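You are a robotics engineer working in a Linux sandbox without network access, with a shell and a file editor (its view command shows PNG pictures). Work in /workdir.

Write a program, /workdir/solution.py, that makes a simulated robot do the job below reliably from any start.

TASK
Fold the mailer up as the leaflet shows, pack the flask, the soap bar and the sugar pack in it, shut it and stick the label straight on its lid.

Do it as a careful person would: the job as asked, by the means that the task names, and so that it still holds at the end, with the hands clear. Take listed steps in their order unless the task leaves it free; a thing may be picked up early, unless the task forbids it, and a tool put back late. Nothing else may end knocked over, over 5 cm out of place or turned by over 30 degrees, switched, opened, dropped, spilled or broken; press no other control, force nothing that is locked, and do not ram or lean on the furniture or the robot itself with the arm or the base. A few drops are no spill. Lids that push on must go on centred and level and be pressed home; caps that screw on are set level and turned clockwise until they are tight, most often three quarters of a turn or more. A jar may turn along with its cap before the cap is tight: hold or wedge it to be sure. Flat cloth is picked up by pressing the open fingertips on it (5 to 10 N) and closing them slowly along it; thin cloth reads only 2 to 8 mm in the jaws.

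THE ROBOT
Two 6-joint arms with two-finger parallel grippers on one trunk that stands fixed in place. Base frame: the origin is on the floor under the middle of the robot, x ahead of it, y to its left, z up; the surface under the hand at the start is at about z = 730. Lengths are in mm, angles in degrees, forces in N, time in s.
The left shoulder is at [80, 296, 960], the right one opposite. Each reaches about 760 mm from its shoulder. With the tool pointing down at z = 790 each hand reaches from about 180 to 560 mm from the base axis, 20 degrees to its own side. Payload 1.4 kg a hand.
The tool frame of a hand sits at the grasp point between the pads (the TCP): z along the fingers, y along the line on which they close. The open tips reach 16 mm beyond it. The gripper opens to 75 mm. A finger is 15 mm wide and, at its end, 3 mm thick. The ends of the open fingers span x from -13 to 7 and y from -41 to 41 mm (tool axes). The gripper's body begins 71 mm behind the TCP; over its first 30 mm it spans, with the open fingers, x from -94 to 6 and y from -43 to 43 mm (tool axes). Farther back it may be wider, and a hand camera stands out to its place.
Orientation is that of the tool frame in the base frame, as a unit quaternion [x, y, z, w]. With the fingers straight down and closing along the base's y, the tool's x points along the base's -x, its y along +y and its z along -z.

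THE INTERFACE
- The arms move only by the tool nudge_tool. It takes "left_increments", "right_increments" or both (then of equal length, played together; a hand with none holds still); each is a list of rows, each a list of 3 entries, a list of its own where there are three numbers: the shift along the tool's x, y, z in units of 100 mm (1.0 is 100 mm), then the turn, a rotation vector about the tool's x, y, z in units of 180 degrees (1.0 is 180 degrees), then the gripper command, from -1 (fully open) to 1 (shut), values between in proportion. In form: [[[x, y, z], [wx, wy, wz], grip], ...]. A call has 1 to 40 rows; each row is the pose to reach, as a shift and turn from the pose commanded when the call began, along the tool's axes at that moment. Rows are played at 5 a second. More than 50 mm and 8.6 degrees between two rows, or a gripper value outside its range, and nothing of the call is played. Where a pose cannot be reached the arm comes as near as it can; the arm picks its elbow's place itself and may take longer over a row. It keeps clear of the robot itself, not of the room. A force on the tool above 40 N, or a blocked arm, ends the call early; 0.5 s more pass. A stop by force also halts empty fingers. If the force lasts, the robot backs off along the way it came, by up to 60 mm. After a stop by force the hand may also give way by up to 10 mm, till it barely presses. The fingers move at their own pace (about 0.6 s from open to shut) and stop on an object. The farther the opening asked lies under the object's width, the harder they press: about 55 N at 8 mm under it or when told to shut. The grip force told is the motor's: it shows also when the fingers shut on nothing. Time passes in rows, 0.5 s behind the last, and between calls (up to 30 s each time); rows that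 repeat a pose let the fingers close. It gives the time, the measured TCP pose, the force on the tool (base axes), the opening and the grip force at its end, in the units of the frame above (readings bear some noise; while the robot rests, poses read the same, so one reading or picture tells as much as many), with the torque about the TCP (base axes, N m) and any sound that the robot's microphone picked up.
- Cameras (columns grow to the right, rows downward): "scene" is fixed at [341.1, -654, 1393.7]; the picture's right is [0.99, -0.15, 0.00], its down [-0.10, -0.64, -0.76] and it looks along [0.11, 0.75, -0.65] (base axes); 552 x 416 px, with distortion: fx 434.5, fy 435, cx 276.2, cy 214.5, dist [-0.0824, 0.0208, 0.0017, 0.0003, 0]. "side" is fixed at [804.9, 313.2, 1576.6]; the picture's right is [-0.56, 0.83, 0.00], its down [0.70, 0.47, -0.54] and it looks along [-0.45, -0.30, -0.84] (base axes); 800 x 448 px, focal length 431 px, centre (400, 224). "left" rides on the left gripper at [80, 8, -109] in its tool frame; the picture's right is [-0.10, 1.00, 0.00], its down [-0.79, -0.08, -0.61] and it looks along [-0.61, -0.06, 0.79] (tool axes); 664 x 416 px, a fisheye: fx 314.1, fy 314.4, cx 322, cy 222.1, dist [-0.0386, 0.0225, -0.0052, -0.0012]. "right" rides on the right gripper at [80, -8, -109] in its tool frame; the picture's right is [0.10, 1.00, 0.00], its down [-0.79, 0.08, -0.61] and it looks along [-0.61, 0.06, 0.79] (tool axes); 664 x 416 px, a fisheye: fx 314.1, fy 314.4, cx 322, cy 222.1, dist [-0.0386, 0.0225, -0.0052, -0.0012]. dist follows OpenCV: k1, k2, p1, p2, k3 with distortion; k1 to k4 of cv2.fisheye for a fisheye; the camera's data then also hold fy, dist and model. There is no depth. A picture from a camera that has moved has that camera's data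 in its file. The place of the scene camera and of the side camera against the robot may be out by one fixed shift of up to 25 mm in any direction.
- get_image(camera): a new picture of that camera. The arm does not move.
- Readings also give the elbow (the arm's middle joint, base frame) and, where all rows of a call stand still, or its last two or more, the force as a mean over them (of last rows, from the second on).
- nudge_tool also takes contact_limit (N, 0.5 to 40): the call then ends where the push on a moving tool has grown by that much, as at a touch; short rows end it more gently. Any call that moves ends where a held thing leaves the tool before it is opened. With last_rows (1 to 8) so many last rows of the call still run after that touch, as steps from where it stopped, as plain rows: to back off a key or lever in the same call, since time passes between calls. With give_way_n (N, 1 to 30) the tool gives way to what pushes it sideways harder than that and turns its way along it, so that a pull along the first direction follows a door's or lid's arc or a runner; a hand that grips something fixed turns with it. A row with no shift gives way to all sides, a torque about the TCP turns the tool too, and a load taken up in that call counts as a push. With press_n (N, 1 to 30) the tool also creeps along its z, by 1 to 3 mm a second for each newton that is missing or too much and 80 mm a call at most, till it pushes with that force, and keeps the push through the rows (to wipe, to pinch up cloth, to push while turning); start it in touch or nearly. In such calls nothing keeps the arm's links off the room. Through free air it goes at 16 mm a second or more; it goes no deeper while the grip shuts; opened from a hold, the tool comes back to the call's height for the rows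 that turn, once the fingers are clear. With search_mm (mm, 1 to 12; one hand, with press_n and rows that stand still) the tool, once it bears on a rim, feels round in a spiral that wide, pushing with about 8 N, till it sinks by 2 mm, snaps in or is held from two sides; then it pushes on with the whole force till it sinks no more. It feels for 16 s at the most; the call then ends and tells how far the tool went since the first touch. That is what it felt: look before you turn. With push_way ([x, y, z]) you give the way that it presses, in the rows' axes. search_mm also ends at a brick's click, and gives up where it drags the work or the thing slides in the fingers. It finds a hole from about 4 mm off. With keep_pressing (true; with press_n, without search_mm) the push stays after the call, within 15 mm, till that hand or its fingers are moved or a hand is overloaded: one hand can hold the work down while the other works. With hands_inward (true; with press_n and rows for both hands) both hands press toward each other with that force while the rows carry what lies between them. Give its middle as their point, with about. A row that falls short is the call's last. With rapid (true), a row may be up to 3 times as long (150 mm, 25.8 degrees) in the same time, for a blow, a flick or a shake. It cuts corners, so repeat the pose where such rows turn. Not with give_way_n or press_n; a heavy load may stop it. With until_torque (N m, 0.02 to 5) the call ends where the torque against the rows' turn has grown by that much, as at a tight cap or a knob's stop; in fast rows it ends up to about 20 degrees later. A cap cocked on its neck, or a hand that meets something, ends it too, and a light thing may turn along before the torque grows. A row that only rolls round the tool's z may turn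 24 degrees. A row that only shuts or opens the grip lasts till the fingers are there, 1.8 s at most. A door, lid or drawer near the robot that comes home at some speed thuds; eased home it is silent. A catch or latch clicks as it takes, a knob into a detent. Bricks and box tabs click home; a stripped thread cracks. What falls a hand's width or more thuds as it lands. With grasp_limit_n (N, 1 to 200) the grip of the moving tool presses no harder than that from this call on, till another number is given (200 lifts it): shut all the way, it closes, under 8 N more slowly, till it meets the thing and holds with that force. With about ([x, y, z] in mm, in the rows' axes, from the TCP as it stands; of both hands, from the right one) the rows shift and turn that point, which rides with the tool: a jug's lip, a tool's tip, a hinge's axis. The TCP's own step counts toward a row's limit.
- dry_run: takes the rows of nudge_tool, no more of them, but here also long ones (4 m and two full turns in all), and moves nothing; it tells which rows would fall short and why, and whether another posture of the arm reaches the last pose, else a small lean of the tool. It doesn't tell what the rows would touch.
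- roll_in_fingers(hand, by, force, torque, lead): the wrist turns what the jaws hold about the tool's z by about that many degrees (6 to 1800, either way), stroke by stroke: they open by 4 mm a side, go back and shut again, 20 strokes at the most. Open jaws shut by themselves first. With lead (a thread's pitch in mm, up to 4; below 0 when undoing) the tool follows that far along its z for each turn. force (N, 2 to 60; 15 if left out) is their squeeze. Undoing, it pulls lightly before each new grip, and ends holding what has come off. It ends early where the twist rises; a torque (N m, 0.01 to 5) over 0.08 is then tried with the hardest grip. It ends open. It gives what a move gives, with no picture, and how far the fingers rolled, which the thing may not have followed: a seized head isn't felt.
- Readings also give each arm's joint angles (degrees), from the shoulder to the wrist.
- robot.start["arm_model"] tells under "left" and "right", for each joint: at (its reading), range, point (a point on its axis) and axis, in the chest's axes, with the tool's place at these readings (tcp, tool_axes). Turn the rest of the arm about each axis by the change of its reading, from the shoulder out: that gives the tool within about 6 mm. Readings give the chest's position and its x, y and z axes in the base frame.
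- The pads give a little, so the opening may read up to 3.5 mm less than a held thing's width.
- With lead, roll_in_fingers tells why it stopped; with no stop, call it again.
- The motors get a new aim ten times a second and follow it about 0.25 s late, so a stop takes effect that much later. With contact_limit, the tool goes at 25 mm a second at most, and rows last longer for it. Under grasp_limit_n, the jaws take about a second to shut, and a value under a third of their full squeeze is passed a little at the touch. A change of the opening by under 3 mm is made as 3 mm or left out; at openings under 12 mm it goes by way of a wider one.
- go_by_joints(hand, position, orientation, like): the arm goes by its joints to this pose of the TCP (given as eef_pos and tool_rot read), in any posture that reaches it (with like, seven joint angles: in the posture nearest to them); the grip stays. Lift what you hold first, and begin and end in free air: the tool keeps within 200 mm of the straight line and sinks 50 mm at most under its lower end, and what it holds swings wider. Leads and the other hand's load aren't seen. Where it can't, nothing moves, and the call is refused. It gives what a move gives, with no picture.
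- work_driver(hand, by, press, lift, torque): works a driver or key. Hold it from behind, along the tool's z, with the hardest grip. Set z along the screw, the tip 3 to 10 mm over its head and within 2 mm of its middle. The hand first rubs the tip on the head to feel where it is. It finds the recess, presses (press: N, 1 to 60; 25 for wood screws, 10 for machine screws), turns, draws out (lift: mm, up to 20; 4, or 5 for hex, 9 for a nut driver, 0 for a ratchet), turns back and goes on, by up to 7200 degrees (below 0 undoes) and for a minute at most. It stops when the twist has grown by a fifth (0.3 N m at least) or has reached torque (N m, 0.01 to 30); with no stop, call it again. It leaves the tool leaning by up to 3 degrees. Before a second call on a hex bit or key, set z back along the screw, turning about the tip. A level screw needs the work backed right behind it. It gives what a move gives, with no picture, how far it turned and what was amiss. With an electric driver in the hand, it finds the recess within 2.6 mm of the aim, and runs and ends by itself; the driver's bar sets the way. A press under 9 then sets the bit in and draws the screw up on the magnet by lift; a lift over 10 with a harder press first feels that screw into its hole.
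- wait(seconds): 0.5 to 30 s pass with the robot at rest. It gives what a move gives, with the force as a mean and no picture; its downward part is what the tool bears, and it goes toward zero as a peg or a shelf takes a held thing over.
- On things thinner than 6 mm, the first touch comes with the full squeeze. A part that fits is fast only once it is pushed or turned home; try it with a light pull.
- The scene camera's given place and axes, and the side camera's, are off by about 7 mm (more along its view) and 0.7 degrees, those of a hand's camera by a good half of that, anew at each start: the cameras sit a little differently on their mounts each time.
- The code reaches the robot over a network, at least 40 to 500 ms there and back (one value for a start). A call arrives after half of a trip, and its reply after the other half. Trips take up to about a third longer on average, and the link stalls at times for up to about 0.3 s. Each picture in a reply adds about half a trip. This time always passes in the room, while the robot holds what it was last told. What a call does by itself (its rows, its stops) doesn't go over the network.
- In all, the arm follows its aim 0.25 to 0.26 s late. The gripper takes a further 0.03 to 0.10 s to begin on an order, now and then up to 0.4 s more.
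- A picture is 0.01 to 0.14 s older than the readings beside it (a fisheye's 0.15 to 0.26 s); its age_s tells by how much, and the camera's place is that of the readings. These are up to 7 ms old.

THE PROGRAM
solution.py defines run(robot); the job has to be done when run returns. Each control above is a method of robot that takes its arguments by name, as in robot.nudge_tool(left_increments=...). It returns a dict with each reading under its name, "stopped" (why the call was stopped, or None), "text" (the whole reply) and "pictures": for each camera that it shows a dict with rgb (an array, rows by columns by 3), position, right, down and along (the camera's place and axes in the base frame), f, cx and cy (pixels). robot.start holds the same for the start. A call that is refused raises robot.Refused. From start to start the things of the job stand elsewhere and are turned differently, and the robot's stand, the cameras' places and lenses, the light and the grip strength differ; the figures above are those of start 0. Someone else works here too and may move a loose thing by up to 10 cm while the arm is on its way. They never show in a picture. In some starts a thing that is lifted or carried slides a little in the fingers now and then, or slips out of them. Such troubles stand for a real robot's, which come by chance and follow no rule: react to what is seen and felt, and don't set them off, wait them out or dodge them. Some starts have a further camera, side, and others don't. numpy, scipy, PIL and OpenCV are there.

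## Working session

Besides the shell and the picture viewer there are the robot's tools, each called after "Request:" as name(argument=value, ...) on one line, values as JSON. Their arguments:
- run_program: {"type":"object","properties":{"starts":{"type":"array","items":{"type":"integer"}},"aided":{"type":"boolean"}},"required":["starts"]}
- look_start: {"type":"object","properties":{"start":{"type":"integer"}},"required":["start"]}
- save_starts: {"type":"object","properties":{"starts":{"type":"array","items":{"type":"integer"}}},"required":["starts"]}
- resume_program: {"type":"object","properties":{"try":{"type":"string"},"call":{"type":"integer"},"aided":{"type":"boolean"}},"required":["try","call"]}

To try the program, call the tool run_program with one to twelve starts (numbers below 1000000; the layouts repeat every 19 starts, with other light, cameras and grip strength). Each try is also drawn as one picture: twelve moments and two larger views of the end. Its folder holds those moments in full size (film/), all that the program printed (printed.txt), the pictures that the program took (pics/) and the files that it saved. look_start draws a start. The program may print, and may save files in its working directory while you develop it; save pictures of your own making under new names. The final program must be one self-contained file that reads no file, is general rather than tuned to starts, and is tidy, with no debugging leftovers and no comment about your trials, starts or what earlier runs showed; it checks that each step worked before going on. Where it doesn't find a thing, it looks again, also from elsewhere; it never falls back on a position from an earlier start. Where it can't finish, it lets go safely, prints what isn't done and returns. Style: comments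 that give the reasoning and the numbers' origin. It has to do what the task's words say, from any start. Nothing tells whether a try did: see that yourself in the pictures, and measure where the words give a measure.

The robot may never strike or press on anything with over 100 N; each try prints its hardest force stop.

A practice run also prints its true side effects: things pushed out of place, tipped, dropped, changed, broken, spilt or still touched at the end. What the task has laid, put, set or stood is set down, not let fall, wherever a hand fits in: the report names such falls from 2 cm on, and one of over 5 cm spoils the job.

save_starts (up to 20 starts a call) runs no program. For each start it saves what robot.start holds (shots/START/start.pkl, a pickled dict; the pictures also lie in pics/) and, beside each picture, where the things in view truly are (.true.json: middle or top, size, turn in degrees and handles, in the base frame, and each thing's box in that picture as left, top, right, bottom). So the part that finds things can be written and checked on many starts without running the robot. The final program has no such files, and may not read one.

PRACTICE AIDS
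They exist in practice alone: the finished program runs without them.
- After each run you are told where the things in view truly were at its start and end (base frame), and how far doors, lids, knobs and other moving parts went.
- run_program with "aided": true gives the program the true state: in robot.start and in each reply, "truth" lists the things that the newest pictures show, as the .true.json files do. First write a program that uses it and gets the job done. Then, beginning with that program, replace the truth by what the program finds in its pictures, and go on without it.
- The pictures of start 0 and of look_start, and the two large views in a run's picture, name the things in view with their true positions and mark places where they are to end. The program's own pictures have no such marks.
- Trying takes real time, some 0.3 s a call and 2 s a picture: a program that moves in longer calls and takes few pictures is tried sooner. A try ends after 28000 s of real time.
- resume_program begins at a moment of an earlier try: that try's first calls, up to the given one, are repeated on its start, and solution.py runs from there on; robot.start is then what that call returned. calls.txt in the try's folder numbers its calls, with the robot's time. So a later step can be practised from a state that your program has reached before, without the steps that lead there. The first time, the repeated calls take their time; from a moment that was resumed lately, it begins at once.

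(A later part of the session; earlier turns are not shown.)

```bash
cd /workdir; export OMP_NUM_THREADS=1; cat > /tmp/oor.py <<'E'
import sys,re; sys.path.insert(0,'/workdir/tools')
from fast import *
run=sys.argv[1]; lo,hi=int(sys.argv[2]),int(sys.argv[3]); step=int(sys.argv[4]) if len(sys.argv)>4 else 1
R=Run(run); k=0
for n in range(lo,hi):
    if n not in R.S: continue
    ang,ex,r,nm,kw=R.S[n]
    if nm!='nudge_tool': continue
    h=R.hand(n); a=R.b.arms[h]
    t=[l for l in r['text'].split('\n') if 'out of reach' in l]
    k+=1
    if k%step: continue
    q=np.array(r[h+'_joint angles'])[a.USED]
    told=R.S[n+1][1][h]['told'] if n+1 in R.S else q
    def pl(q):
        B=balls(a,q,10); p=np.maximum(B[:,0]-164,B[:,2]-900)-B[:,3]; return f'{p.min():.0f}'
    R.ref(n)
    m=re.search(r'\(row \d+: (.*?); short by ([\d.]+) mm and ([\d.]+)',t[0]) if t else None
    print(n,h[0],len(kw[h+'_increments']),R.tip(n,h).round(),'w',R.width(n,h),'plat q',pl(q),'goal',pl(ex[h]['goal']),'told',pl(told),(m[1][-18:],m[2],m[3]) if m else '', R.ang(n,h+' outer',h+' top',h+' inner'),np.round(r[h+'_force']))
E
python3 /tmp/oor.py 86:23 483 660 5
```

```text
488 r 6 [217. -19.  47.] w 70.8 plat q -2 goal 12 told -3 ("t the robot's body", '10.0', '3.0') [11, 61, 14] [0. 1. 3.]
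493 r 6 [105.  -6.  67.] w 48.2 plat q 22 goal 24 told 20  [72, 63, 30] [ 2. -4. -6.]
498 r 9 [94. -2. 39.] w 17.0 plat q 36 goal 33 told 38  [89, 87, 78] [ 1. -2. -6.]
503 r 9 [101. -14.  22.] w 9.0 plat q 26 goal 33 told -3 ("t the robot's body", '9.0', '2.0') [90, 70, 110] [3. 2. 1.]
508 r 1 [101. -15.  22.] w 9.0 plat q 25 goal 33 told -3 ("t the robot's body", '7.0', '1.0') [90, 70, 110] [3. 2. 1.]
513 r 4 [101. -16.  21.] w 9.0 plat q 25 goal 33 told -5 ("t the robot's body", '29.0', '5.0') [90, 70, 110] [ 4.  2. -0.]
518 r 9 [102. -17.  21.] w 9.0 plat q 24 goal 33 told -5 ("t the robot's body", '20.0', '4.0') [90, 70, 110] [3. 3. 0.]
523 r 9 [102. -17.  21.] w 9.0 plat q 24 goal 33 told -5 ("t the robot's body", '20.0', '4.0') [90, 70, 110] [ 4.  2. -1.]
528 r 9 [102. -17.  21.] w 9.0 plat q 24 goal 33 told -5 ("t the robot's body", '20.0', '4.0') [90, 70, 110] [4. 2. 1.]
533 r 9 [102. -18.  21.] w 9.0 plat q 24 goal 33 told -5 ("t the robot's body", '20.0', '4.0') [90, 70, 110] [ 3.  2. -1.]
538 r 9 [102. -18.  21.] w 9.0 plat q 23 goal 33 told -5 ("t the robot's body", '20.0', '4.0') [90, 70, 110] [ 5.  3. -0.]
543 r 9 [102. -18.  21.] w 9.0 plat q 23 goal 33 told -5 ("t the robot's body", '20.0', '4.0') [90, 70, 110] [ 4.  2. -1.]
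548 r 8 [102. -18.  21.] w 9.0 plat q 23 goal 33 told -6 ("t the robot's body", '22.0', '4.0') [90, 70, 110] [4. 4. 0.]
553 r 8 [103. -18.  21.] w 9.0 plat q 23 goal 33 told -6 ("t the robot's body", '22.0', '4.0') [90, 70, 110] [4. 3. 0.]
558 r 8 [103. -18.  21.] w 9.2 plat q 23 goal 33 told -6 ("t the robot's body", '22.0', '4.0') [90, 70, 110] [ 4.  2. -0.]
563 r 8 [103. -19.  21.] w 9.2 plat q 23 goal 33 told -7 ("t the robot's body", '22.0', '4.0') [90, 70, 110] [4. 3. 0.]
568 r 8 [103. -19.  21.] w 9.2 plat q 23 goal 33 told -7 ("t the robot's body", '21.0', '4.0') [90, 70, 110] [ 5.  3. -0.]
573 r 8 [103. -19.  21.] w 9.2 plat q 23 goal 33 told -7 ("t the robot's body", '21.0', '4.0') [90, 70, 110] [4. 2. 1.]
578 r 8 [103. -19.  21.] w 9.2 plat q 22 goal 33 told -8 ("t the robot's body", '20.0', '4.0') [90, 70, 110] [ 2.  2. -0.]
583 r 7 [103. -19.  21.] w 9.2 plat q 22 goal 33 told -9 ("t the robot's body", '22.0', '4.0') [90, 70, 110] [4. 3. 0.]
588 r 7 [103. -19.  21.] w 9.2 plat q 22 goal 33 told -10 ("t the robot's body", '22.0', '4.0') [90, 70, 110] [ 4.  3. -0.]
593 r 7 [103. -19.  21.] w 9.2 plat q 22 goal 33 told -10 ("t the robot's body", '22.0', '4.0') [90, 70, 110] [3. 3. 0.]
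598 r 7 [103. -20.  21.] w 9.2 plat q 22 goal 33 told -10 ("t the robot's body", '22.0', '4.0') [90, 70, 110] [3. 2. 2.]
603 r 7 [104. -19.  21.] w 9.2 plat q 22 goal 33 told -10 ("t the robot's body", '21.0', '4.0') [90, 70, 110] [ 4.  2. -0.]
608 r 7 [104. -19.  21.] w 9.2 plat q 22 goal 33 told -11 ("t the robot's body", '21.0', '4.0') [90, 70, 110] [ 4.  3. -1.]
613 r 7 [104. -19.  21.] w 9.2 plat q 22 goal 33 told -11 ("t the robot's body", '21.0', '4.0') [90, 70, 110] [4. 2. 0.]
618 r 7 [104. -19.  21.] w 9.2 plat q 22 goal 33 told -11 ("t the robot's body", '21.0', '4.0') [90, 70, 110] [4. 2. 1.]
623 r 7 [104. -19.  21.] w 9.2 plat q 22 goal 33 told -11 ("t the robot's body", '21.0', '4.0') [90, 70, 110] [3. 2. 1.]
628 r 7 [104. -20.  21.] w 9.2 plat q 22 goal 33 told -11 ("t the robot's body", '21.0', '4.0') [90, 70, 110] [5. 2. 1.]
633 r 7 [104. -20.  21.] w 9.2 plat q 22 goal 33 told -12 ("t the robot's body", '21.0', '4.0') [90, 70, 110] [5. 2. 0.]
638 r 7 [104. -20.  20.] w 9.2 plat q 21 goal 33 told -12 ("t the robot's body", '20.0', '4.0') [90, 70, 110] [4. 2. 1.]
643 r 7 [104. -20.  20.] w 9.2 plat q 21 goal 33 told -12 ("t the robot's body", '20.0', '4.0') [90, 70, 110] [ 3.  2. -0.]
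648 r 7 [104. -20.  20.] w 9.2 plat q 21 goal 33 told -12 ("t the robot's body", '20.0', '4.0') [90, 70, 110] [3. 3. 1.]
653 r 3 [104. -20.  20.] w 9.2 plat q 21 goal 33 told -13 ("t the robot's body", '38.0', '7.0') [90, 70, 110] [4. 2. 1.]
658 r 6 [104. -18.  22.] w 30.0 plat q 23 goal 22 told 22  [90, 69, 109] [ 0.  0. -4.]
```

```bash
cd /workdir; export OMP_NUM_THREADS=1; python3 /tmp/oor.py 86:23 660 690 1; python3 tools/lg.py 86:23 1821 2100 | cut -c1-160 | head -30;  python3 /tmp/oor.py 86:23 2008 2020 1
```

```text
663 r 22 [ 97.  -5. 109.] w 0.5 plat q 96 goal 97 told 97  [90, 69, 109] [-3. -4. -0.]
665 r 1 [101.  -9. 100.] w 0.5 plat q 93 goal 98 told 93  [90, 70, 109] [-0.  1.  3.]
666 r 5 [100.  -7.  82.] w 0.5 plat q 95 goal 98 told 92  [90, 70, 109] [-0.  0.  3.]
667 r 5 [98. -6. 68.] w 0.8 plat q 96 goal 97 told 95  [90, 70, 109] [ 0. -1.  5.]
668 r 9 [98. -7. 67.] w 0.5 plat q 95 goal 97 told 84  [90, 70, 109] [-1. -1.  7.]
669 r 9 [97. -8. 66.] w 0.5 plat q 95 goal 97 told 79  [90, 70, 108] [-1. -1. 10.]
670 r 9 [99. -8. 65.] w 0.5 plat q 95 goal 97 told 72  [90, 70, 108] [-2. -1. 14.]
671 r 9 [98. -9. 65.] w 0.5 plat q 94 goal 97 told 64  [90, 70, 108] [-2. -2. 22.]
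672 r 9 [100. -12.  62.] w 0.2 plat q 92 goal 97 told 51  [90, 70, 108] [ 0. -0. 23.]
673 r 7 [99. -6. 68.] w 0.5 plat q 96 goal 93 told 89  [90, 70, 108] [3. 3. 1.]
674 r 5 [ 96.  -4. 112.] w 0.5 plat q 97 goal 98 told 99  [90, 70, 108] [ 0. -1. -3.]
676 r 30 [ 92.  -3. 112.] w 0.5 plat q 92 goal 93 told 95  [90, 70, 108] [6. 3. 1.]
678 r 1 [ 92.  -6. 102.] w 0.5 plat q 92 goal 93 told 92  [90, 70, 108] [-0.  1.  3.]
679 r 6 [92. -4. 84.] w 0.5 plat q 93 goal 93 told 92  [90, 70, 108] [-0.  1.  3.]
680 r 5 [93. -7. 67.] w 0.8 plat q 91 goal 93 told 91  [90, 70, 108] [-2.  0.  6.]
681 r 9 [94. -8. 67.] w 0.5 plat q 90 goal 93 told 80  [90, 70, 107] [-3.  1.  9.]
682 r 9 [94. -9. 66.] w 0.5 plat q 90 goal 93 told 71  [90, 70, 107] [-3.  0. 12.]
683 r 9 [ 95. -10.  65.] w 0.2 plat q 89 goal 93 told 61  [90, 70, 107] [-2.  1. 15.]
684 r 9 [ 95. -11.  64.] w 0.2 plat q 88 goal 93 told 54  [90, 70, 107] [-2.  1. 19.]
685 r 9 [ 96. -15.  61.] w 0.0 plat q 86 goal 93 told 39  [90, 70, 107] [ 0.  1. 22.]
686 r 7 [92. -9. 67.] w 0.5 plat q 89 goal 87 told 82  [90, 70, 107] [-3. -2. 10.]
687 r 5 [ 92.  -4. 112.] w 0.5 plat q 92 goal 93 told 95  [90, 70, 107] [-1. -0. -4.]
689 r 26 [101.  -5. 108.] w 0.5 plat q 101 goal 101 told 103  [90, 70, 107] [-4. -3. -0.]
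[1821] look r 104  ro~90 rt~80 ri~99 rfe~90 WRONG rt80/69 ri99/109 li99/94 lt80/87 M377,-102,731 -99 riw=109
[1821] right ridge 15 210 0.7
[1825] look r 64  WRONG rt80/70 ri99/109 li99/94 lt80/87 
[1836] look r 69  ro~90 rt~80 ri~99 rfe~90 WRONG rt80/70 ri99/108 li99/94 lt80/87 
[1849] look r 64  ro~90 rt~80 ri~99 rfe~90 WRONG rt80/70 ri99/107 li99/94 lt80/87 riw=107
[1849] right ridge 15 30 0.8
[1862] right side 30 -5 1
[1864] ODD ['right hand out of reach, approached as far as the arm can: row 5 (row ']
[1867] look r 125  WRONG rt80/70 ri99/106 li99/94 lt80/87 M378,-103,731 -98
[1868] ODD ['right hand out of reach, approached as far as the arm can: row 1 (row ']
[2014] look r 106  ro~90 rt~80 ri~99 rfe~90 WRONG li99/93 lt80/88 M372,-106,732 -100 bw=88 liw=93 lwt=88 riw=100 rwt=80
[2014] right ridge 8 30 0.7
[2017] ODD ['heard: click, click']
[2029] look s 329  li~0 WRONG li99/93 lt80/87 M374,-106,731 -99
[2029] DONE 12 fold_right_side 31s
[2029] site 371 -107 -99 c0.0
[2031] find soap 0.38 [3 -0 -1]
[2031] soap bar -1 33 1
[2050] find soap 0.71 [-1 1 -2]
[2050] DONE 13 load 2s
[2050] site 376 -105 -100 c0.0
[2053] find suga 0.85 [3 -0 -2]
[2053] sugar pack left 90 25 1
[2064] find suga 0.85 [2 -0 -0]
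[2064] sugar pack left 45 25 1
[2075] find suga 0.86 [-2 -10 -1]
[2075] sugar pack left 45 25 1
[2082]   File "solution.py", line 2627, in experiment
    def experiment(d): whole(d)
  File "solution.py", line 2524, in call
2008 r 3 [104. -17.  29.] w 9.2 plat q 22 goal 31 told -16 ("t the robot's body", '37.0', '7.0') [90, 74, 106] [3. 0. 0.]
2009 r 2 [104. -17.  29.] w 9.2 plat q 22 goal 31 told -16 ("t the robot's body", '37.0', '7.0') [90, 74, 106] [ 2.  0. -0.]
2010 r 1 [104. -17.  29.] w 9.2 plat q 22 goal 31 told -16 ("t the robot's body", '37.0', '7.0') [90, 74, 106] [2. 1. 1.]
2011 r 6 [105. -12.  31.] w 9.2 plat q 26 goal 23 told 18  [90, 74, 106] [ 0. -0. -3.]
2012 r 6 [105. -12.  31.] w 29.8 plat q 26 goal 23 told 20  [90, 79, 100] [ 0.  2. -3.]
2013 r 7 [ 98. -23. 125.] w 29.8 plat q 12 goal 6 told 12  [90, 80, 100] [-0. -1. -3.]
2017 r 22 [ 97.  -5. 109.] w 0.8 plat q 96 goal 96 told 95  [90, 80, 99] [-4. -3. -1.]
2019 r 1 [ 98.  -5. 102.] w 0.8 plat q 97 goal 97 told 96  [90, 80, 99] [-1.  0.  2.]
```

```bash
cd /workdir; export OMP_NUM_THREADS=1; python3 tools/lg.py 86:3 470 1470 | cut -c1-150 | grep -v "out of reach" | head -70
```

```text
[478] look s 282  ba~88 lbe~86  M370,-48,734 -88 t1 bw=88 lbe=87 lfe=101 low=19
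[478] right back ear 30 0.2
[489] left side 30 -5 0.8
[491] look l 112  WRONG ro19/10 rfe99/88 M370,-48,732 -88 rfe=88 row=10
[542] look l 131  lo~90 lt~80 li~99 lfe~90 WRONG ro17/11 lt80/69 li99/109 rfe99/90 fr80/89 M364,-48,731 -88 bw=91 fw=89 lfe=90 liw=109 low=90 lwt=69 r
[542] left ridge 15 -30 0.9
[546] look l 50  WRONG ro17/11 lt80/70 li99/109 rfe99/90 fr80/89 M365,-48,732 -88
[557] look l 56  lo~90 lt~80 li~99 lfe~90 WRONG ro17/11 lt80/70 li99/108 rfe99/90 fr82/89 M365,-48,731 -88
[570] look l 53  lo~90 lt~80 li~99 lfe~90 WRONG ro17/11 lt80/70 li99/107 rfe99/90 fw=85 liw=107
[570] left ridge 8 150 0.9
[583] left side 30 -5 1
[585] look l 120 off[-5 -1 -0] WRONG ro17/11 lt80/70 li99/106 rfe99/90 
[708] look l 141 off[-1 4 -1] lo~90 lt~80 li~99 lfe~90 WRONG lt80/69 li99/109 rfe99/89 fr83/91 M363,-49,732 -87 bw=85 fw=91 liw=109 row=11
[708] left ridge 15 210 1
[712] look l 127  WRONG lt80/70 li99/109 rfe99/89 fr85/91 M364,-49,732 -88
[723] look l 134  lo~90 lt~80 li~99 lfe~90 WRONG lt80/70 li99/108 rfe99/89 fr86/91 
[723] left ridge 15 -30 1
[725] look l 69  WRONG lt80/70 li99/108 rfe99/89 M365,-49,732 -88 liw=108
[736] look l 78  lo~90 lt~80 li~99 lfe~90 WRONG lt80/70 li99/107 rfe99/89 
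[736] left ridge 15 210 1
[738] look l 175 off[-3 0 1] WRONG lt80/70 li99/107 rfe100/89 
[749] left side 30 -5 1
[751] look l 144  WRONG lt80/70 li99/106 rfe100/89 M366,-49,732 -88
[831] look l 116  lo~90 lt~80 li~99 lfe~90 WRONG lt80/73 li99/88 rfe100/90 ba84/91 M365,-47,732 -87 bw=91 fw=85 liw=88 lwt=73
[831] left ridge 15 210 1
[835] look l 118  WRONG lt80/73 li99/78 rfe100/90 ba85/92 liw=78 low=88
[835] RESCUE li
[846] look l 107 off[-6 3 -1] lo~90 lt~80 li~99 lfe~90 WRONG li99/60 rfe100/90 ba86/91 liw=60 lwt=79
[846] RESCUE li
[846] left ridge 15 -30 1
[848] look l 56 off[-3 3 -1] WRONG lt80/74 rfe100/90 lwt=74
[859] look l 66  lo~90 lt~80 li~99 lfe~90 WRONG li99/49 rfe100/90 M366,-47,732 -87 liw=49 low=86 lwt=77
[859] RESCUE li
[859] left ridge 8 180 0.9
[861] look l 74  WRONG lt80/70 li49/55 rfe100/90 liw=55 lwt=70
[872] left side 30 -5 1
[875] look l 88  WRONG lt80/63 lo88/52 rfe100/90 low=52 lwt=63
[875] RESCUE lt
[875] RESCUE lo
[961] look l 159  lo~90 lt~80 li~99 lfe~90 WRONG rfe100/89 fr84/91 M362,-47,732 -87 bw=87 fw=91 liw=101 low=90 lwt=78
[961] left ridge 15 -30 1
[965] look l 72  WRONG rfe100/89 fr86/91 
[968] ODD ['heard: click, click']
[975] look r 129  ro~18 ri~25 WRONG rfe100/87 M362,-47,731 -87 rfe=87
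[975] DONE 11 fold_body 24s
[975] site 370 -45 -88 c0.0
[975] front wall left 30 34 1
[987] rolled left side 10 30 35 0.6
[989] look l 137 off[-2 0 -0]  M371,-48,731 -88 lbe=90 liw=99 lwt=80
[994] right side 30 -5 1
[996] look r 103 off[3 2 1]  M371,-51,731 -88
[1017] look r 126 off[-2 1 -0] ro~90 rt~80 ri~99 rfe~90 WRONG rt80/70 ri99/108 M369,-51,732 -89 rfe=90 riw=108 row=90 rwt=70
[1017] right ridge 15 210 0.7
[1030] look r 71  ro~90 rt~80 ri~99 rfe~90 WRONG rt80/70 ri99/107 
[1043] look r 70  ro~90 rt~80 ri~99 rfe~90 WRONG rt80/70 ri99/106 riw=106
[1056] right side 30 -5 1
[1058] look r 93 off[4 3 1] WRONG rt80/70 ri99/105 M369,-51,731 -89
[1084] look r 103 off[-1 1 -0] ro~90 rt~80 ri~99 rfe~90 WRONG rt80/70 ri99/109 M367,-51,731 -90 riw=109
[1084] right ridge 15 210 0.7
[1099] look r 59  ro~90 rt~80 ri~99 rfe~90 WRONG rt80/70 ri99/108 
[1112] look r 67  ro~90 rt~80 ri~99 rfe~90 WRONG rt80/70 ri99/107 riw=107
[1125] right side 30 -5 1
[1127] look r 90 off[3 3 1] WRONG rt80/70 ri99/106 M368,-51,731 -90
[1153] look r 124  ro~90 rt~80 ri~99 rfe~90 WRONG rt80/70 ri99/109 M367,-50,731 -90 riw=109
[1153] right ridge 15 210 0.7
[1157] look r 66 off[-0 2 1]  
[1168] look r 69  ro~90 rt~80 ri~99 rfe~90 WRONG rt80/70 ri99/108 M367,-50,731 -89
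[1181] look r 66  ro~90 rt~80 ri~99 rfe~90 WRONG rt80/70 ri99/107 M368,-50,731 -89 riw=107
[1194] right side 30 -5 1
[1196] look r 93  WRONG rt80/70 ri99/106 
```

```bash
cd /workdir; export OMP_NUM_THREADS=1; cat > /tmp/r2.py <<'E'
import sys,re; sys.path.insert(0,'/workdir/tools')
from fast import *
def f(run):
    R=Run(run); out=[]
    for n,l in lines(run,r'\] (left|right) side \d+ -?\d+ '):
        h=l.split()[1]; ks=[]
        k=n
        while k in R.S and not (R.hand(k)==h and R.S[k][4].get('grasp_limit_n')==200): k+=1
        if k not in R.S: continue
        R.ref(k)
        # first call with the jaws told shut
        j=k
        while j in R.S and not (R.hand(j)==h and R.S[j][4][h+'_increments'][-1][2]>0.99): j+=1
        if j not in R.S: continue
        e=j
        while e in R.S and not (R.hand(e)==h and R.S[e][4].get('grasp_limit_n')==13): e+=1
        if e not in R.S: e=j
        s=f'{run:6s}{h[0]}{n:5d}'
        for i in (j-2,j-1,j,e):
            t=R.tip(i,h); s+=f" |{abs(t[0]):.0f},{t[2]:.0f} w{R.width(i,h):.1f} "+'/'.join(map(str,R.ang(i,h+' outer',h+' top',h+' inner')))
        T=R.pose(j,h); lean=np.degrees(np.arcsin(T[2,1]))*np.sign(T[0,1])*(1 if h=='right' else -1)
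        s+=f' lean{lean:.0f} fb{R.ang(j,"front","back")}'
        out.append(s)
    return '\n'.join(out[:7])
each(f,sys.argv[1] if len(sys.argv)==2 else sys.argv[1:])
E
python3 /tmp/r2.py 86; grep -n -i "slot\|tab" src/model.py
```

```text
86:2  l  472 |87,35 w39.4 88/78/59 |95,31 w19.8 89/79/85 |98,35 w8.6 90/74/106 |99,34 w9.0 90/74/106 lean-1 fb[83, 88]
86:2  r  571 |88,36 w39.7 87/80/56 |97,32 w19.8 89/91/73 |97,37 w16.3 89/84/84 |101,25 w8.6 90/69/111 lean-2 fb[89, 90]
86:2  r  641 |86,35 w41.9 86/65/72 |94,31 w19.5 89/76/89 |99,35 w9.0 90/78/103 |99,34 w9.3 90/78/103 lean-0 fb[89, 89]
86:3  l  489 |87,36 w39.8 90/85/49 |95,32 w19.8 89/90/74 |95,37 w17.9 89/88/77 |99,26 w8.6 90/69/111 lean-2 fb[84, 87]
86:3  l  583 |87,33 w40.3 90/70/105 |98,29 w20.5 90/70/104 |100,33 w8.8 90/70/110 |100,35 w9.1 90/70/110 lean-1 fb[85, 91]
86:3  l  749 |86,33 w41.1 86/68/70 |96,28 w20.8 89/77/90 |98,33 w8.6 90/70/110 |98,33 w9.1 90/70/110 lean-0 fb[91, 85]
86:3  l  872 |87,35 w40.0 86/66/73 |95,31 w19.8 89/73/92 |98,34 w8.8 90/71/109 |99,35 w9.1 90/71/109 lean-0 fb[85, 91]
86:3  r  994 |87,36 w41.3 88/88/44 |95,34 w19.5 89/98/63 |95,40 w17.9 89/94/69 |100,26 w8.8 90/68/112 lean-2 fb[91, 87]
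86:3  r 1056 |88,37 w40.3 86/70/65 |97,33 w20.8 89/82/79 |98,39 w14.6 90/78/91 |100,36 w9.1 90/69/111 lean-2 fb[91, 87]
86:3  r 1125 |86,35 w41.6 90/70/105 |96,31 w20.8 90/70/105 |100,34 w8.6 90/70/110 |100,34 w8.6 90/70/110 lean0 fb[90, 87]
86:5  l  504 |87,34 w39.6 88/80/57 |96,29 w19.4 89/84/81 |99,34 w8.6 90/74/107 |99,34 w9.2 90/74/107 lean-1 fb[84, 88]
86:5  r  560 |85,37 w41.2 87/84/48 |93,35 w19.6 89/98/63 |93,39 w17.6 89/92/71 |98,27 w9.0 90/71/109 lean-3 fb[88, 88]
86:8  l  583 |87,37 w39.3 90/78/56 |95,33 w20.1 89/81/82 |96,38 w13.6 90/74/97 |100,35 w9.2 90/76/104 lean-3 fb[83, 90]
86:8  r  628 |85,34 w39.8 87/79/60 |93,30 w20.6 89/90/75 |95,34 w16.0 89/80/89 |99,35 w9.2 90/76/104 lean-2 fb[89, 89]
86:9  l  643 |87,35 w39.4 88/78/58 |94,32 w21.4 89/85/77 |99,36 w8.6 90/70/110 |100,36 w9.1 90/70/110 lean0 fb[84, 86]
86:9  r  687 |84,42 w40.1 85/69/63 |92,38 w19.2 89/90/72 |93,42 w15.4 89/84/83 |99,30 w9.1 90/74/107 lean-3 fb[89, 88]
86:15 l  525 |85,36 w41.4 90/80/52 |94,31 w19.8 89/86/78 |95,38 w14.8 89/78/91 |98,34 w9.4 90/74/107 lean-2 fb[84, 88]
86:15 r  590 |86,38 w40.3 89/91/38 |94,33 w20.9 89/98/63 |95,38 w18.0 89/92/71 |96,29 w15.1 89/75/96 lean-2 fb[90, 89]
86:15 r  649 |89,34 w40.7 87/77/59 |97,29 w19.8 89/90/74 |98,35 w15.5 89/79/91 |100,34 w9.0 90/70/110 lean-2 fb[90, 89]
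86:20 l  504 |87,34 w39.9 88/80/57 |95,29 w19.5 89/88/76 |99,35 w8.8 90/74/106 |101,34 w9.2 90/74/106 lean-0 fb[84, 88]
86:20 r  547 |85,36 w39.3 87/81/56 |93,33 w19.9 89/92/70 |93,38 w17.2 89/88/77 |98,34 w8.8 90/76/104 lean-3 fb[89, 88]
86:23 l  430 |87,36 w39.2 90/78/58 |97,32 w19.5 89/81/84 |99,35 w12.5 90/71/102 |101,32 w9.0 90/69/111 lean-1 fb[83, 88]
86:23 r  483 |86,36 w41.5 87/82/52 |95,33 w19.8 89/94/69 |96,39 w17.0 89/87/78 |101,27 w9.0 90/70/110 lean-2 fb[90, 90]
86:23 r  701 |87,34 w40.0 86/73/64 |95,31 w19.5 89/83/82 |99,37 w8.5 90/71/110 |100,36 w9.0 90/71/110 lean0 fb[90, 90]
86:23 r  998 |87,35 w41.0 86/73/64 |95,32 w21.0 89/83/80 |99,38 w8.8 90/70/110 |101,35 w8.8 90/71/109 lean0 fb[90, 89]
86:23 r 1237 |87,35 w40.5 86/73/64 |95,32 w19.8 89/83/81 |96,38 w14.0 89/76/95 |97,38 w9.0 90/70/110 lean-2 fb[90, 89]
86:23 r 1520 |86,33 w40.8 86/72/65 |96,30 w19.5 89/83/82 |99,38 w8.8 90/70/110 |101,35 w9.0 90/70/110 lean0 fb[90, 89]
86:23 r 1656 |87,34 w41.5 86/72/64 |95,30 w22.0 89/83/79 |100,36 w8.5 90/70/110 |100,35 w9.0 90/70/110 lean0 fb[90, 89]
86:26 l  429 |87,35 w40.3 87/78/57 |94,31 w20.9 89/85/77 |96,38 w14.4 89/77/93 |100,32 w9.0 90/69/111 lean-2 fb[84, 84]
86:26 r  571 |87,37 w41.0 87/80/53 |94,33 w21.2 89/92/69 |95,40 w16.6 89/86/79 |98,25 w9.0 90/70/110 lean-2 fb[91, 87]
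86:31 l  433 |84,37 w41.0 88/77/56 |95,33 w19.8 89/82/82 |96,38 w13.4 89/75/96 |98,35 w9.0 90/71/109 lean-2 fb[83, 87]
86:31 r  507 |86,37 w39.7 87/84/51 |94,33 w19.5 89/95/68 |94,38 w17.6 89/90/74 |97,36 w9.0 90/72/108 lean-2 fb[88, 90]
86:35 l  444 |85,35 w41.2 88/78/57 |95,31 w19.4 89/87/78 |99,36 w8.6 90/69/111 |99,35 w9.0 90/69/111 lean-0 fb[84, 86]
86:35 r  536 |86,36 w40.0 86/74/62 |94,32 w21.1 89/82/80 |98,36 w8.6 90/70/110 |99,36 w9.0 90/70/110 lean-0 fb[88, 90]
53:SLOTS = [[(sx * x, sy * y) for x, y in ((95, 18.6), (95, 43.4), (99.5, 43.4), (99.5, 18.6))]
82:            loops += [Panel(None, 0, (0, 1), slot).outline[::-1] for slot in SLOTS]
117:            hit &= ~inside(SLOTS[-1], np.abs(at))
"""
Traceback (most recent call last):
  File "/tmp/r2.py", line 20, in f
    t=R.tip(i,h); s+=f" |{abs(t[0]):.0f},{t[2]:.0f} w{R.width(i,h):.1f} "+'/'.join(map(str,R.ang(i,h+' outer',h+' top',h+' inner')))
  File "/workdir/tools/fast.py", line 18, in tip
    def tip(s,n,h,p=TIP): return apply(s.pose(n,h),p)
                                       ~~~~~~^^^^^
  File "/workdir/tools/fast.py", line 17, in pose
    ang,ex,r,nm,kw=s.S[n]; a=s.b.arms[h]; set_state(s.b,ex); return inv(s.G@tpose(s.TT[n-s.n0]['mailer']))@a.true_pose(np.array(r[h+'_joint angles'])[a.USED],0)
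                                                                                                                                ~^^^^^^^^^^^^^^^^^^^
KeyError: 'left_joint angles'
"""

The above exception was the direct cause of the following exception:

Traceback (most recent call last):
  File "/tmp/r2.py", line 25, in <module>
    each(f,sys.argv[1] if len(sys.argv)==2 else sys.argv[1:])
    ~~~~^^^^^^^^^^^^^^^^^^^^^^^^^^^^^^^^^^^^^^^^^^^^^^^^^^^^^
  File "/workdir/tools/fast.py", line 23, in each
    for r in p.imap(f,runs(n) if not isinstance(n,list) else n):
             ~~~~~~^^^^^^^^^^^^^^^^^^^^^^^^^^^^^^^^^^^^^^^^^^^^
KeyError: 'left_joint angles'
```

```bash
cd /workdir; export OMP_NUM_THREADS=1; python3 /tmp/oor.py 86:23 497 505 1; python3 /tmp/oor.py 86:3 1006 1017 1;  python3 /tmp/oor.py 86:35 548 580 1; python3 /tmp/oor.py 86:26 584 603 1
```

```text
497 r 6 [93. -2. 33.] w 19.8 plat q 35 goal 33 told 34  [89, 94, 69] [-4. -4.  2.]
498 r 9 [94. -2. 39.] w 17.0 plat q 36 goal 33 told 38  [89, 87, 78] [ 1. -2. -6.]
499 r 19 [96. -3. 38.] w 12.2 plat q 34 goal 33 told 38  [90, 72, 102] [ 3. -2. -6.]
500 r 19 [101.  -8.  26.] w 8.8 plat q 30 goal 33 told 37  [90, 70, 110] [  2.   2. -10.]
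501 r 6 [101.  -8.  27.] w 9.0 plat q 30 goal 33 told 40  [90, 70, 110] [ 1.  2. -9.]
502 r 9 [100. -12.  24.] w 9.0 plat q 28 goal 33 told 8  [90, 70, 110] [ 2.  2. -1.]
503 r 9 [101. -14.  22.] w 9.0 plat q 26 goal 33 told -3 ("t the robot's body", '9.0', '2.0') [90, 70, 110] [3. 2. 1.]
504 r 5 [100. -15.  22.] w 9.0 plat q 26 goal 33 told -3 ("t the robot's body", '7.0', '1.0') [90, 70, 110] [3. 2. 2.]
1006 r 9 [95.  3. 40.] w 17.9 plat q 60 goal 54 told 61  [89, 94, 69] [ 1. -3. -4.]
1007 r 19 [96.  2. 39.] w 16.1 plat q 59 goal 54 told 61  [89, 82, 86] [-0. -1. -7.]
1008 r 19 [100.  -3.  26.] w 8.8 plat q 55 goal 54 told 58  [90, 68, 112] [ 2.  1. -9.]
1009 r 6 [100.  -4.  26.] w 8.8 plat q 54 goal 54 told 51  [90, 68, 112] [ 7.  4. -8.]
1010 r 9 [101.  -7.  24.] w 8.8 plat q 53 goal 54 told 31  [90, 69, 111] [4. 2. 0.]
1011 r 9 [101. -10.  20.] w 8.6 plat q 50 goal 54 told 22  [90, 69, 111] [3. 1. 2.]
1012 r 9 [102. -12.  18.] w 8.6 plat q 49 goal 54 told 9  [90, 69, 111] [2. 1. 7.]
1013 r 9 [101. -12.  18.] w 8.6 plat q 49 goal 54 told -3  [90, 69, 111] [ 1.  0. 13.]
1014 r 6 [102.  -7.  20.] w 8.6 plat q 52 goal 50 told 51  [90, 69, 111] [-3. -0.  4.]
1015 r 6 [102. -10.  17.] w 29.6 plat q 51 goal 50 told 46  [90, 70, 108] [-2. -1.  2.]
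1016 r 7 [100. -26. 104.] w 29.6 plat q 33 goal 31 told 35  [90, 70, 108] [-1. -2. -4.]
548 r 9 [98. -2. 36.] w 8.6 plat q 37 goal 35 told 37  [90, 70, 110] [ 1. -1. -4.]
549 r 6 [99. -3. 36.] w 9.0 plat q 36 goal 35 told 33  [90, 70, 110] [-0. -2. -1.]
550 r 9 [99. -5. 32.] w 9.0 plat q 35 goal 35 told 20  [90, 70, 110] [ 0. -1.  4.]
551 r 9 [101.  -6.  32.] w 9.0 plat q 34 goal 35 told 8  [90, 70, 110] [ 0. -1.  9.]
552 r 9 [101.  -7.  31.] w 9.0 plat q 33 goal 35 told -3 ("t the robot's body", '3.0', '1.0') [90, 71, 109] [ 2. -0. 13.]
553 r 6 [101.  -7.  31.] w 9.0 plat q 33 goal 35 told -3 ("t the robot's body", '8.0', '2.0') [90, 71, 109] [ 2. -0. 13.]
554 r 5 [101.  -7.  31.] w 9.1 plat q 33 goal 35 told -4 ("t the robot's body", '7.0', '2.0') [90, 72, 108] [ 2. -0. 12.]
555 r 4 [101.  -6.  31.] w 9.1 plat q 34 goal 35 told -4 ("t the robot's body", '7.0', '1.0') [90, 72, 108] [ 2.  1. 13.]
556 r 3 [101.  -6.  31.] w 9.1 plat q 34 goal 35 told -4 ("t the robot's body", '7.0', '1.0') [90, 73, 108] [ 2. -1. 12.]
557 r 2 [101.  -6.  31.] w 9.1 plat q 34 goal 35 told -4 ("t the robot's body", '7.0', '1.0') [90, 73, 107] [ 1.  0. 12.]
558 r 1 [101.  -6.  31.] w 9.1 plat q 34 goal 35 told -4 ("t the robot's body", '7.0', '1.0') [90, 73, 107] [ 2. -1. 12.]
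559 r 9 [101.  -7.  31.] w 9.1 plat q 33 goal 35 told -4 ("t the robot's body", '3.0', '0.0') [90, 74, 106] [ 3.  0. 11.]
560 r 8 [101.  -7.  31.] w 9.1 plat q 33 goal 35 told -4 ("t the robot's body", '18.0', '3.0') [90, 74, 106] [ 3.  1. 11.]
561 r 7 [101.  -7.  31.] w 9.1 plat q 33 goal 35 told -4 ("t the robot's body", '23.0', '4.0') [90, 74, 106] [ 3.  1. 10.]
562 r 6 [101.  -7.  31.] w 9.1 plat q 33 goal 35 told -4 ("t the robot's body", '28.0', '5.0') [90, 74, 106] [ 3.  1. 10.]
563 r 5 [101.  -7.  31.] w 9.1 plat q 33 goal 35 told -4 ("t the robot's body", '28.0', '5.0') [90, 74, 106] [ 3.  2. 11.]
564 r 4 [101.  -7.  31.] w 9.1 plat q 33 goal 35 told -5 ("t the robot's body", '27.0', '5.0') [90, 74, 106] [ 3.  0. 10.]
565 r 3 [101.  -7.  31.] w 9.1 plat q 33 goal 35 told -5 ("t the robot's body", '27.0', '5.0') [90, 74, 106] [ 3.  1. 10.]
566 r 2 [101.  -7.  31.] w 9.1 plat q 33 goal 35 told -5 ("t the robot's body", '27.0', '5.0') [90, 74, 106] [ 3.  2. 11.]
567 r 1 [101.  -7.  31.] w 9.1 plat q 33 goal 35 told -5 ("t the robot's body", '27.0', '5.0') [90, 74, 106] [ 3.  2. 11.]
568 r 6 [100.  -3.  33.] w 9.1 plat q 37 goal 34 told 33  [90, 74, 106] [-1. -2.  2.]
569 r 6 [100.  -3.  33.] w 29.5 plat q 36 goal 34 told 32  [90, 76, 103] [2. 0. 1.]
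570 r 7 [ 98. -26. 116.] w 29.5 plat q 14 goal 15 told 16  [90, 77, 102] [ 1. -2. -4.]
574 r 12 [ 96.  -4. 110.] w 0.3 plat q 101 goal 102 told 107  [90, 78, 102] [-6. -2. -1.]
576 r 1 [ 95.  -3. 103.] w 0.3 plat q 103 goal 103 told 105  [90, 78, 102] [0. 1. 2.]
577 r 5 [95. -2. 85.] w 0.3 plat q 103 goal 103 told 103  [90, 78, 102] [1. 0. 3.]
578 r 5 [96. -4. 67.] w 0.3 plat q 102 goal 103 told 101  [90, 79, 100] [-1.  1.  3.]
579 r 9 [97. -4. 66.] w 0.1 plat q 102 goal 103 told 90  [90, 81, 99] [0. 2. 7.]
584 r 10 [87.  3. 37.] w 41.0 plat q 62 goal 57 told 58  [87, 80, 53] [-4. -5.  3.]
585 r 6 [94.  3. 33.] w 21.2 plat q 63 goal 56 told 58  [89, 92, 69] [-3. -5.  1.]
586 r 9 [95.  4. 40.] w 16.6 plat q 64 goal 56 told 61  [89, 86, 79] [ 0. -4. -2.]
587 r 19 [96.  2. 40.] w 13.0 plat q 62 goal 56 told 62  [89, 74, 99] [ 1. -2. -4.]
588 r 19 [99. -3. 24.] w 8.6 plat q 58 goal 56 told 59  [90, 70, 110] [ 6.  5. -3.]
589 r 6 [99. -3. 25.] w 9.0 plat q 58 goal 56 told 55  [90, 70, 110] [ 7.  5. -7.]
590 r 9 [100.  -5.  23.] w 9.0 plat q 56 goal 56 told 38  [90, 70, 110] [4. 3. 1.]
591 r 9 [103. -11.  17.] w 9.0 plat q 52 goal 56 told 24  [90, 71, 109] [3. 2. 4.]
592 r 9 [104. -12.  15.] w 9.0 plat q 51 goal 56 told 12  [90, 72, 109] [4. 3. 9.]
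593 r 9 [104. -14.  14.] w 9.0 plat q 49 goal 56 told 1  [90, 74, 106] [ 3.  2. 14.]
594 r 6 [102.  -9.  17.] w 9.0 plat q 54 goal 51 told 48  [90, 74, 106] [-0.  0.  4.]
595 r 6 [102. -10.  16.] w 29.5 plat q 53 goal 51 told 48  [90, 78, 101] [-0.  0.  2.]
596 r 7 [102. -29.  99.] w 29.5 plat q 34 goal 33 told 36  [90, 78, 101] [ 0. -2. -3.]
598 r 12 [ 98.  -4. 110.] w 0.0 plat q 122 goal 123 told 129  [90, 79, 100] [-6. -2.  0.]
600 r 1 [ 97.  -5. 103.] w 0.0 plat q 122 goal 123 told 125  [90, 79, 100] [-0. -0.  3.]
601 r 6 [97. -4. 85.] w 0.0 plat q 123 goal 123 told 124  [90, 79, 100] [-0. -0.  3.]
602 r 6 [97. -4. 67.] w 0.0 plat q 122 goal 123 told 122  [90, 80, 99] [-0.  0.  3.]
```

```bash
cd /workdir; export OMP_NUM_THREADS=1; cat > /tmp/r3.py <<'E'
import sys,re; sys.path.insert(0,'/workdir/tools')
from fast import *
def f(run):
    R=Run(run); out=[]
    for e in sorted(R.S):
        if R.S[e][4].get('grasp_limit_n')!=13: continue
        h=R.hand(e); R.ref(e); s=f'{run:6s}{h[0]}{e:5d}'
        for i in (e-1,e,e+1,e+2,e+3,e+4):
            if R.hand(i)!=h: break
            a=R.S[i][0]; T=R.pose(i,h); t=apply(T,TIP); sg=np.sign(t[0]); y=T[:3,1]*np.sign(T[0,1])*sg  # outward normal
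            o,tp,inn=[a[f'{h} {k}'] for k in ('outer','top','inner')]
            X=103.3+63*cos(o)+6.8*cos(o+tp)+64*cos(o+tp+inn)
            s+=f" |Z{t[2]:.0f} l{np.degrees(np.arcsin(y[2])):.1f} {tp:.1f} X{X:.2f}"
            if i==e: s+=f" f{R.S[i][2][h+'_grip_force']:.0f} fb{R.ang(i,'front','back')}"
        out.append(s)
    return '\n'.join(out[:6])
each(f,sys.argv[1] if len(sys.argv)==2 else sys.argv[1:])
E
python3 /tmp/r3.py 86
```

```text
86:2  l  485 |Z35 l-0.5 73.8 X97.00 |Z34 l-0.5 73.8 X97.00 f14 fb[83, 88] |Z32 l-0.5 73.8 X97.00 |Z30 l-0.3 73.8 X96.99 |Z29 l-0.2 73.8 X96.88 |Z29 l-0.3 73.8 X96.88
86:2  l  516
86:2  r  586 |Z25 l-0.6 68.8 X96.96 |Z25 l-0.5 68.7 X96.96 f34 fb[89, 90] |Z21 l-0.6 68.9 X96.96 |Z20 l-0.3 69.0 X96.95 |Z20 l-0.2 69.0 X96.95 |Z19 l-0.1 69.1 X97.06
86:2  r  654 |Z35 l-0.2 77.6 X97.00 |Z34 l-0.4 77.5 X96.89 f13 fb[89, 89] |Z30 l-0.1 78.0 X96.99 |Z29 l0.0 78.0 X96.99 |Z28 l0.3 80.3 X96.93 |Z30 l-0.2 80.3 X96.93
86:3  l  504 |Z26 l-0.3 69.2 X97.05 |Z26 l-0.4 69.2 X97.05 f28 fb[84, 87] |Z23 l-0.4 69.2 X96.94 |Z22 l-0.3 69.3 X97.05 |Z21 l-0.2 69.3 X96.94 |Z21 l-0.1 69.3 X96.94
86:3  l  527
86:3  l  596 |Z33 l-0.7 70.5 X97.00 |Z35 l-0.5 70.4 X96.90 f16 fb[85, 91] |Z32 l-0.4 70.4 X97.01 |Z27 l-0.1 70.5 X97.00 |Z28 l-0.1 70.5 X97.00 |Z28 l-0.1 70.5 X97.00
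86:3  l  686
86:3  l  762 |Z33 l-0.4 69.6 X96.93 |Z33 l-0.4 69.6 X96.93 f16 fb[91, 85] |Z30 l-0.3 70.2 X96.90 |Z27 l-0.1 70.6 X96.89 |Z27 l-0.0 70.6 X96.89 |Z27 l-0.0 70.7 X96.99
86:3  l  793
86:5  l  517 |Z34 l-0.7 73.6 X97.00 |Z34 l-0.6 73.5 X96.90 f14 fb[84, 88] |Z30 l-0.6 73.7 X97.00 |Z28 l-0.3 73.9 X96.99 |Z28 l-0.3 75.6 X96.94 |Z27 l-0.2 77.9 X96.88
86:5  r  575 |Z26 l-0.2 70.9 X96.99 |Z27 l-0.2 70.9 X96.99 f15 fb[87, 87] |Z24 l-0.4 71.1 X96.98 |Z21 l-0.2 71.3 X96.97 |Z21 l-0.2 72.1 X96.94 |Z19 l-0.0 79.4 X96.95
86:8  l  597 |Z36 l-0.9 76.1 X97.04 |Z35 l-0.8 76.0 X96.93 f17 fb[84, 89] |Z33 l-0.8 76.2 X96.92 |Z30 l-0.9 76.3 X96.92 |Z30 l-0.7 76.8 X97.02 |Z28 l-0.4 80.3 X96.93
86:8  r  642 |Z35 l-0.3 76.4 X96.92 |Z35 l-0.2 76.4 X96.92 f16 fb[88, 89] |Z30 l-0.2 76.8 X96.91 |Z28 l-0.2 76.9 X97.01 |Z28 l-0.3 77.2 X97.01 |Z24 l-0.4 80.3 X97.04
86:9  l  656 |Z36 l0.2 70.5 X97.00 |Z36 l-0.0 70.5 X96.89 f17 fb[84, 86] |Z34 l0.0 70.6 X97.00 |Z31 l0.1 70.7 X96.88 |Z31 l0.1 75.6 X96.94 |Z29 l0.2 80.6 X96.93
86:9  r  704 |Z30 l-0.7 73.5 X97.01 |Z30 l-0.6 73.5 X96.90 f17 fb[88, 87] |Z26 l-0.6 73.7 X97.00 |Z23 l-0.6 75.4 X96.95 |Z21 l-0.7 80.4 X96.93 |Z26 l-0.8 80.4 X96.93
86:15 l  539 |Z32 l0.1 73.7 X97.00 |Z34 l0.2 73.6 X97.00 f15 fb[84, 88] |Z32 l0.2 73.6 X97.00 |Z27 l-0.1 73.6 X97.00 |Z26 l-0.1 75.6 X97.05 |Z26 l-0.1 75.7 X96.94
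86:15 l  561
86:15 r  605 |Z30 l-1.5 75.9 X86.82 |Z29 l-1.3 75.2 X87.07 f12 fb[90, 89] |Z25 l-1.7 74.8 X87.19 |Z22 l-1.4 74.2 X87.76 |Z20 l-1.4 74.0 X87.99 |Z20 l-1.3 73.9 X87.99
86:15 r  663 |Z34 l0.1 69.9 X97.03 |Z34 l0.1 69.8 X96.92 f15 fb[90, 89] |Z30 l0.3 70.9 X96.99 |Z27 l0.6 71.6 X96.96 |Z25 l0.7 79.7 X97.06 |Z25 l0.7 79.7 X96.95
86:20 l  517 |Z35 l-0.2 74.0 X97.10 |Z34 l-0.3 73.9 X96.88 f14 fb[84, 88] |Z33 l-0.2 74.0 X96.99 |Z28 l-0.2 74.4 X96.87 |Z26 l-0.2 80.3 X97.04 |Z29 l-0.5 80.3 X97.04
86:20 r  561 |Z34 l-0.7 76.1 X97.04 |Z34 l-0.5 76.1 X96.92 f36 fb[89, 88] |Z33 l-0.5 76.2 X96.92 |Z29 l-0.3 76.4 X97.03 |Z29 l-0.3 76.4 X97.03 |Z29 l-0.3 76.4 X97.03
86:23 l  444 |Z31 l-0.2 69.4 X97.05 |Z32 l-0.1 69.4 X96.93 f16 fb[83, 88] |Z29 l0.2 69.7 X97.03 |Z28 l0.3 69.9 X97.03 |Z26 l0.8 70.3 X97.01 |Z24 l1.1 77.7 X96.99
86:23 l  465
86:23 r  501 |Z26 l-0.1 70.4 X97.01 |Z27 l-0.0 70.2 X97.01 f17 fb[90, 90] |Z24 l-0.1 70.2 X96.90 |Z22 l-0.2 70.3 X97.01 |Z22 l-0.2 70.3 X97.01 |Z22 l-0.3 70.3 X97.01
86:23 r  721 |Z37 l0.3 70.6 X97.00 |Z36 l0.1 70.6 X97.00 f16 fb[90, 90] |Z35 l0.1 70.7 X96.99 |Z30 l-0.1 70.8 X96.99 |Z30 l-0.1 70.8 X96.99 |Z30 l-0.1 70.8 X96.99
86:23 r 1019 |Z38 l0.1 70.5 X97.00 |Z35 l0.1 70.9 X96.99 f35 fb[90, 89] |Z34 l0.0 71.1 X96.98 |Z33 l0.0 71.1 X96.98 |Z33 l-0.1 71.1 X96.98 |Z33 l-0.1 71.1 X96.98
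86:23 r 1259 |Z36 l0.4 70.1 X97.02 |Z38 l0.2 69.5 X96.93 f16 fb[90, 89] |Z36 l0.2 69.5 X96.93 |Z33 l-0.2 69.5 X96.93 |Z33 l-0.2 69.5 X96.93 |Z33 l-0.2 69.5 X96.93
86:26 l  446 |Z32 l-0.4 69.4 X97.05 |Z32 l-0.2 69.4 X97.05 f22 fb[84, 84] |Z30 l-0.0 69.6 X96.93 |Z26 l-0.1 69.7 X96.92 |Z26 l-0.0 69.8 X96.92 |Z24 l0.2 70.0 X96.91
86:26 l  467
86:26 l  492 |Z32 l-0.4 72.2 X96.94 |Z32 l-0.4 72.0 X96.95 f14 fb[84, 88] |Z30 l-0.4 72.0 X96.95 |Z29 l-0.3 72.1 X96.94 |Z28 l-0.1 73.6 X97.00 |Z28 l-0.1 73.9 X96.88
86:26 l  520
86:26 r  589 |Z24 l0.2 70.1 X97.02 |Z25 l0.1 69.9 X97.03 f14 fb[91, 87] |Z23 l0.5 70.2 X97.01 |Z17 l0.5 71.4 X96.97 |Z15 l0.6 71.5 X96.97 |Z14 l0.8 73.7 X96.89
86:31 l  447 |Z34 l-0.1 70.9 X96.99 |Z35 l-0.2 70.8 X96.99 f14 fb[83, 87] |Z32 l-0.1 70.8 X96.88 |Z29 l0.1 71.0 X96.98 |Z28 l0.2 73.4 X97.01 |Z28 l0.2 73.8 X97.00
86:31 l  469
86:31 r  521 |Z36 l-0.6 71.8 X96.95 |Z36 l-0.4 72.0 X97.06 f29 fb[87, 87] |Z34 l-0.4 72.1 X96.94 |Z30 l-0.5 72.2 X96.94 |Z30 l-0.5 72.2 X96.94 |Z30 l-0.5 72.2 X96.94
86:35 l  457 |Z36 l-0.4 69.2 X96.94 |Z35 l-0.3 69.3 X97.05 f14 fb[84, 86] |Z34 l-0.3 69.3 X96.94 |Z30 l-0.2 69.6 X96.93 |Z29 l-0.2 75.4 X96.95 |Z29 l-0.2 75.8 X96.93
86:35 l  485
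86:35 r  549 |Z36 l-0.4 69.9 X97.03 |Z36 l-0.4 69.9 X97.03 f14 fb[88, 90] |Z32 l-0.2 70.4 X97.01 |Z32 l0.2 70.4 X96.89 |Z31 l0.3 70.8 X96.99 |Z31 l0.3 71.3 X96.97
86:37 l  600 |Z34 l-0.2 70.0 X96.91 |Z34 l-0.2 70.0 X96.91 f25 fb[84, 86] |Z32 l-0.1 70.0 X96.91 |Z27 l0.2 69.9 X96.92 |Z28 l0.0 69.9 X97.03 |Z28 l0.0 69.8 X96.92
86:37 l  677
86:37 l  753 |Z36 l-0.5 70.9 X96.99 |Z36 l-0.4 70.8 X96.88 f17 fb[85, 91] |Z32 l-0.5 70.8 X96.88 |Z30 l-0.5 70.9 X96.99 |Z30 l-0.5 70.9 X96.99 |Z30 l-0.5 70.9 X96.99
86:37 l  861
86:37 l  903 |Z33 l0.5 70.5 X97.00 |Z34 l0.4 70.5 X97.00 f16 fb[91, 85] |Z31 l0.5 70.5 X97.00 |Z31 l0.2 70.5 X97.00 |Z31 l0.3 70.5 X97.00 |Z30 l0.3 70.5 X97.00
86:37 l 1056
```

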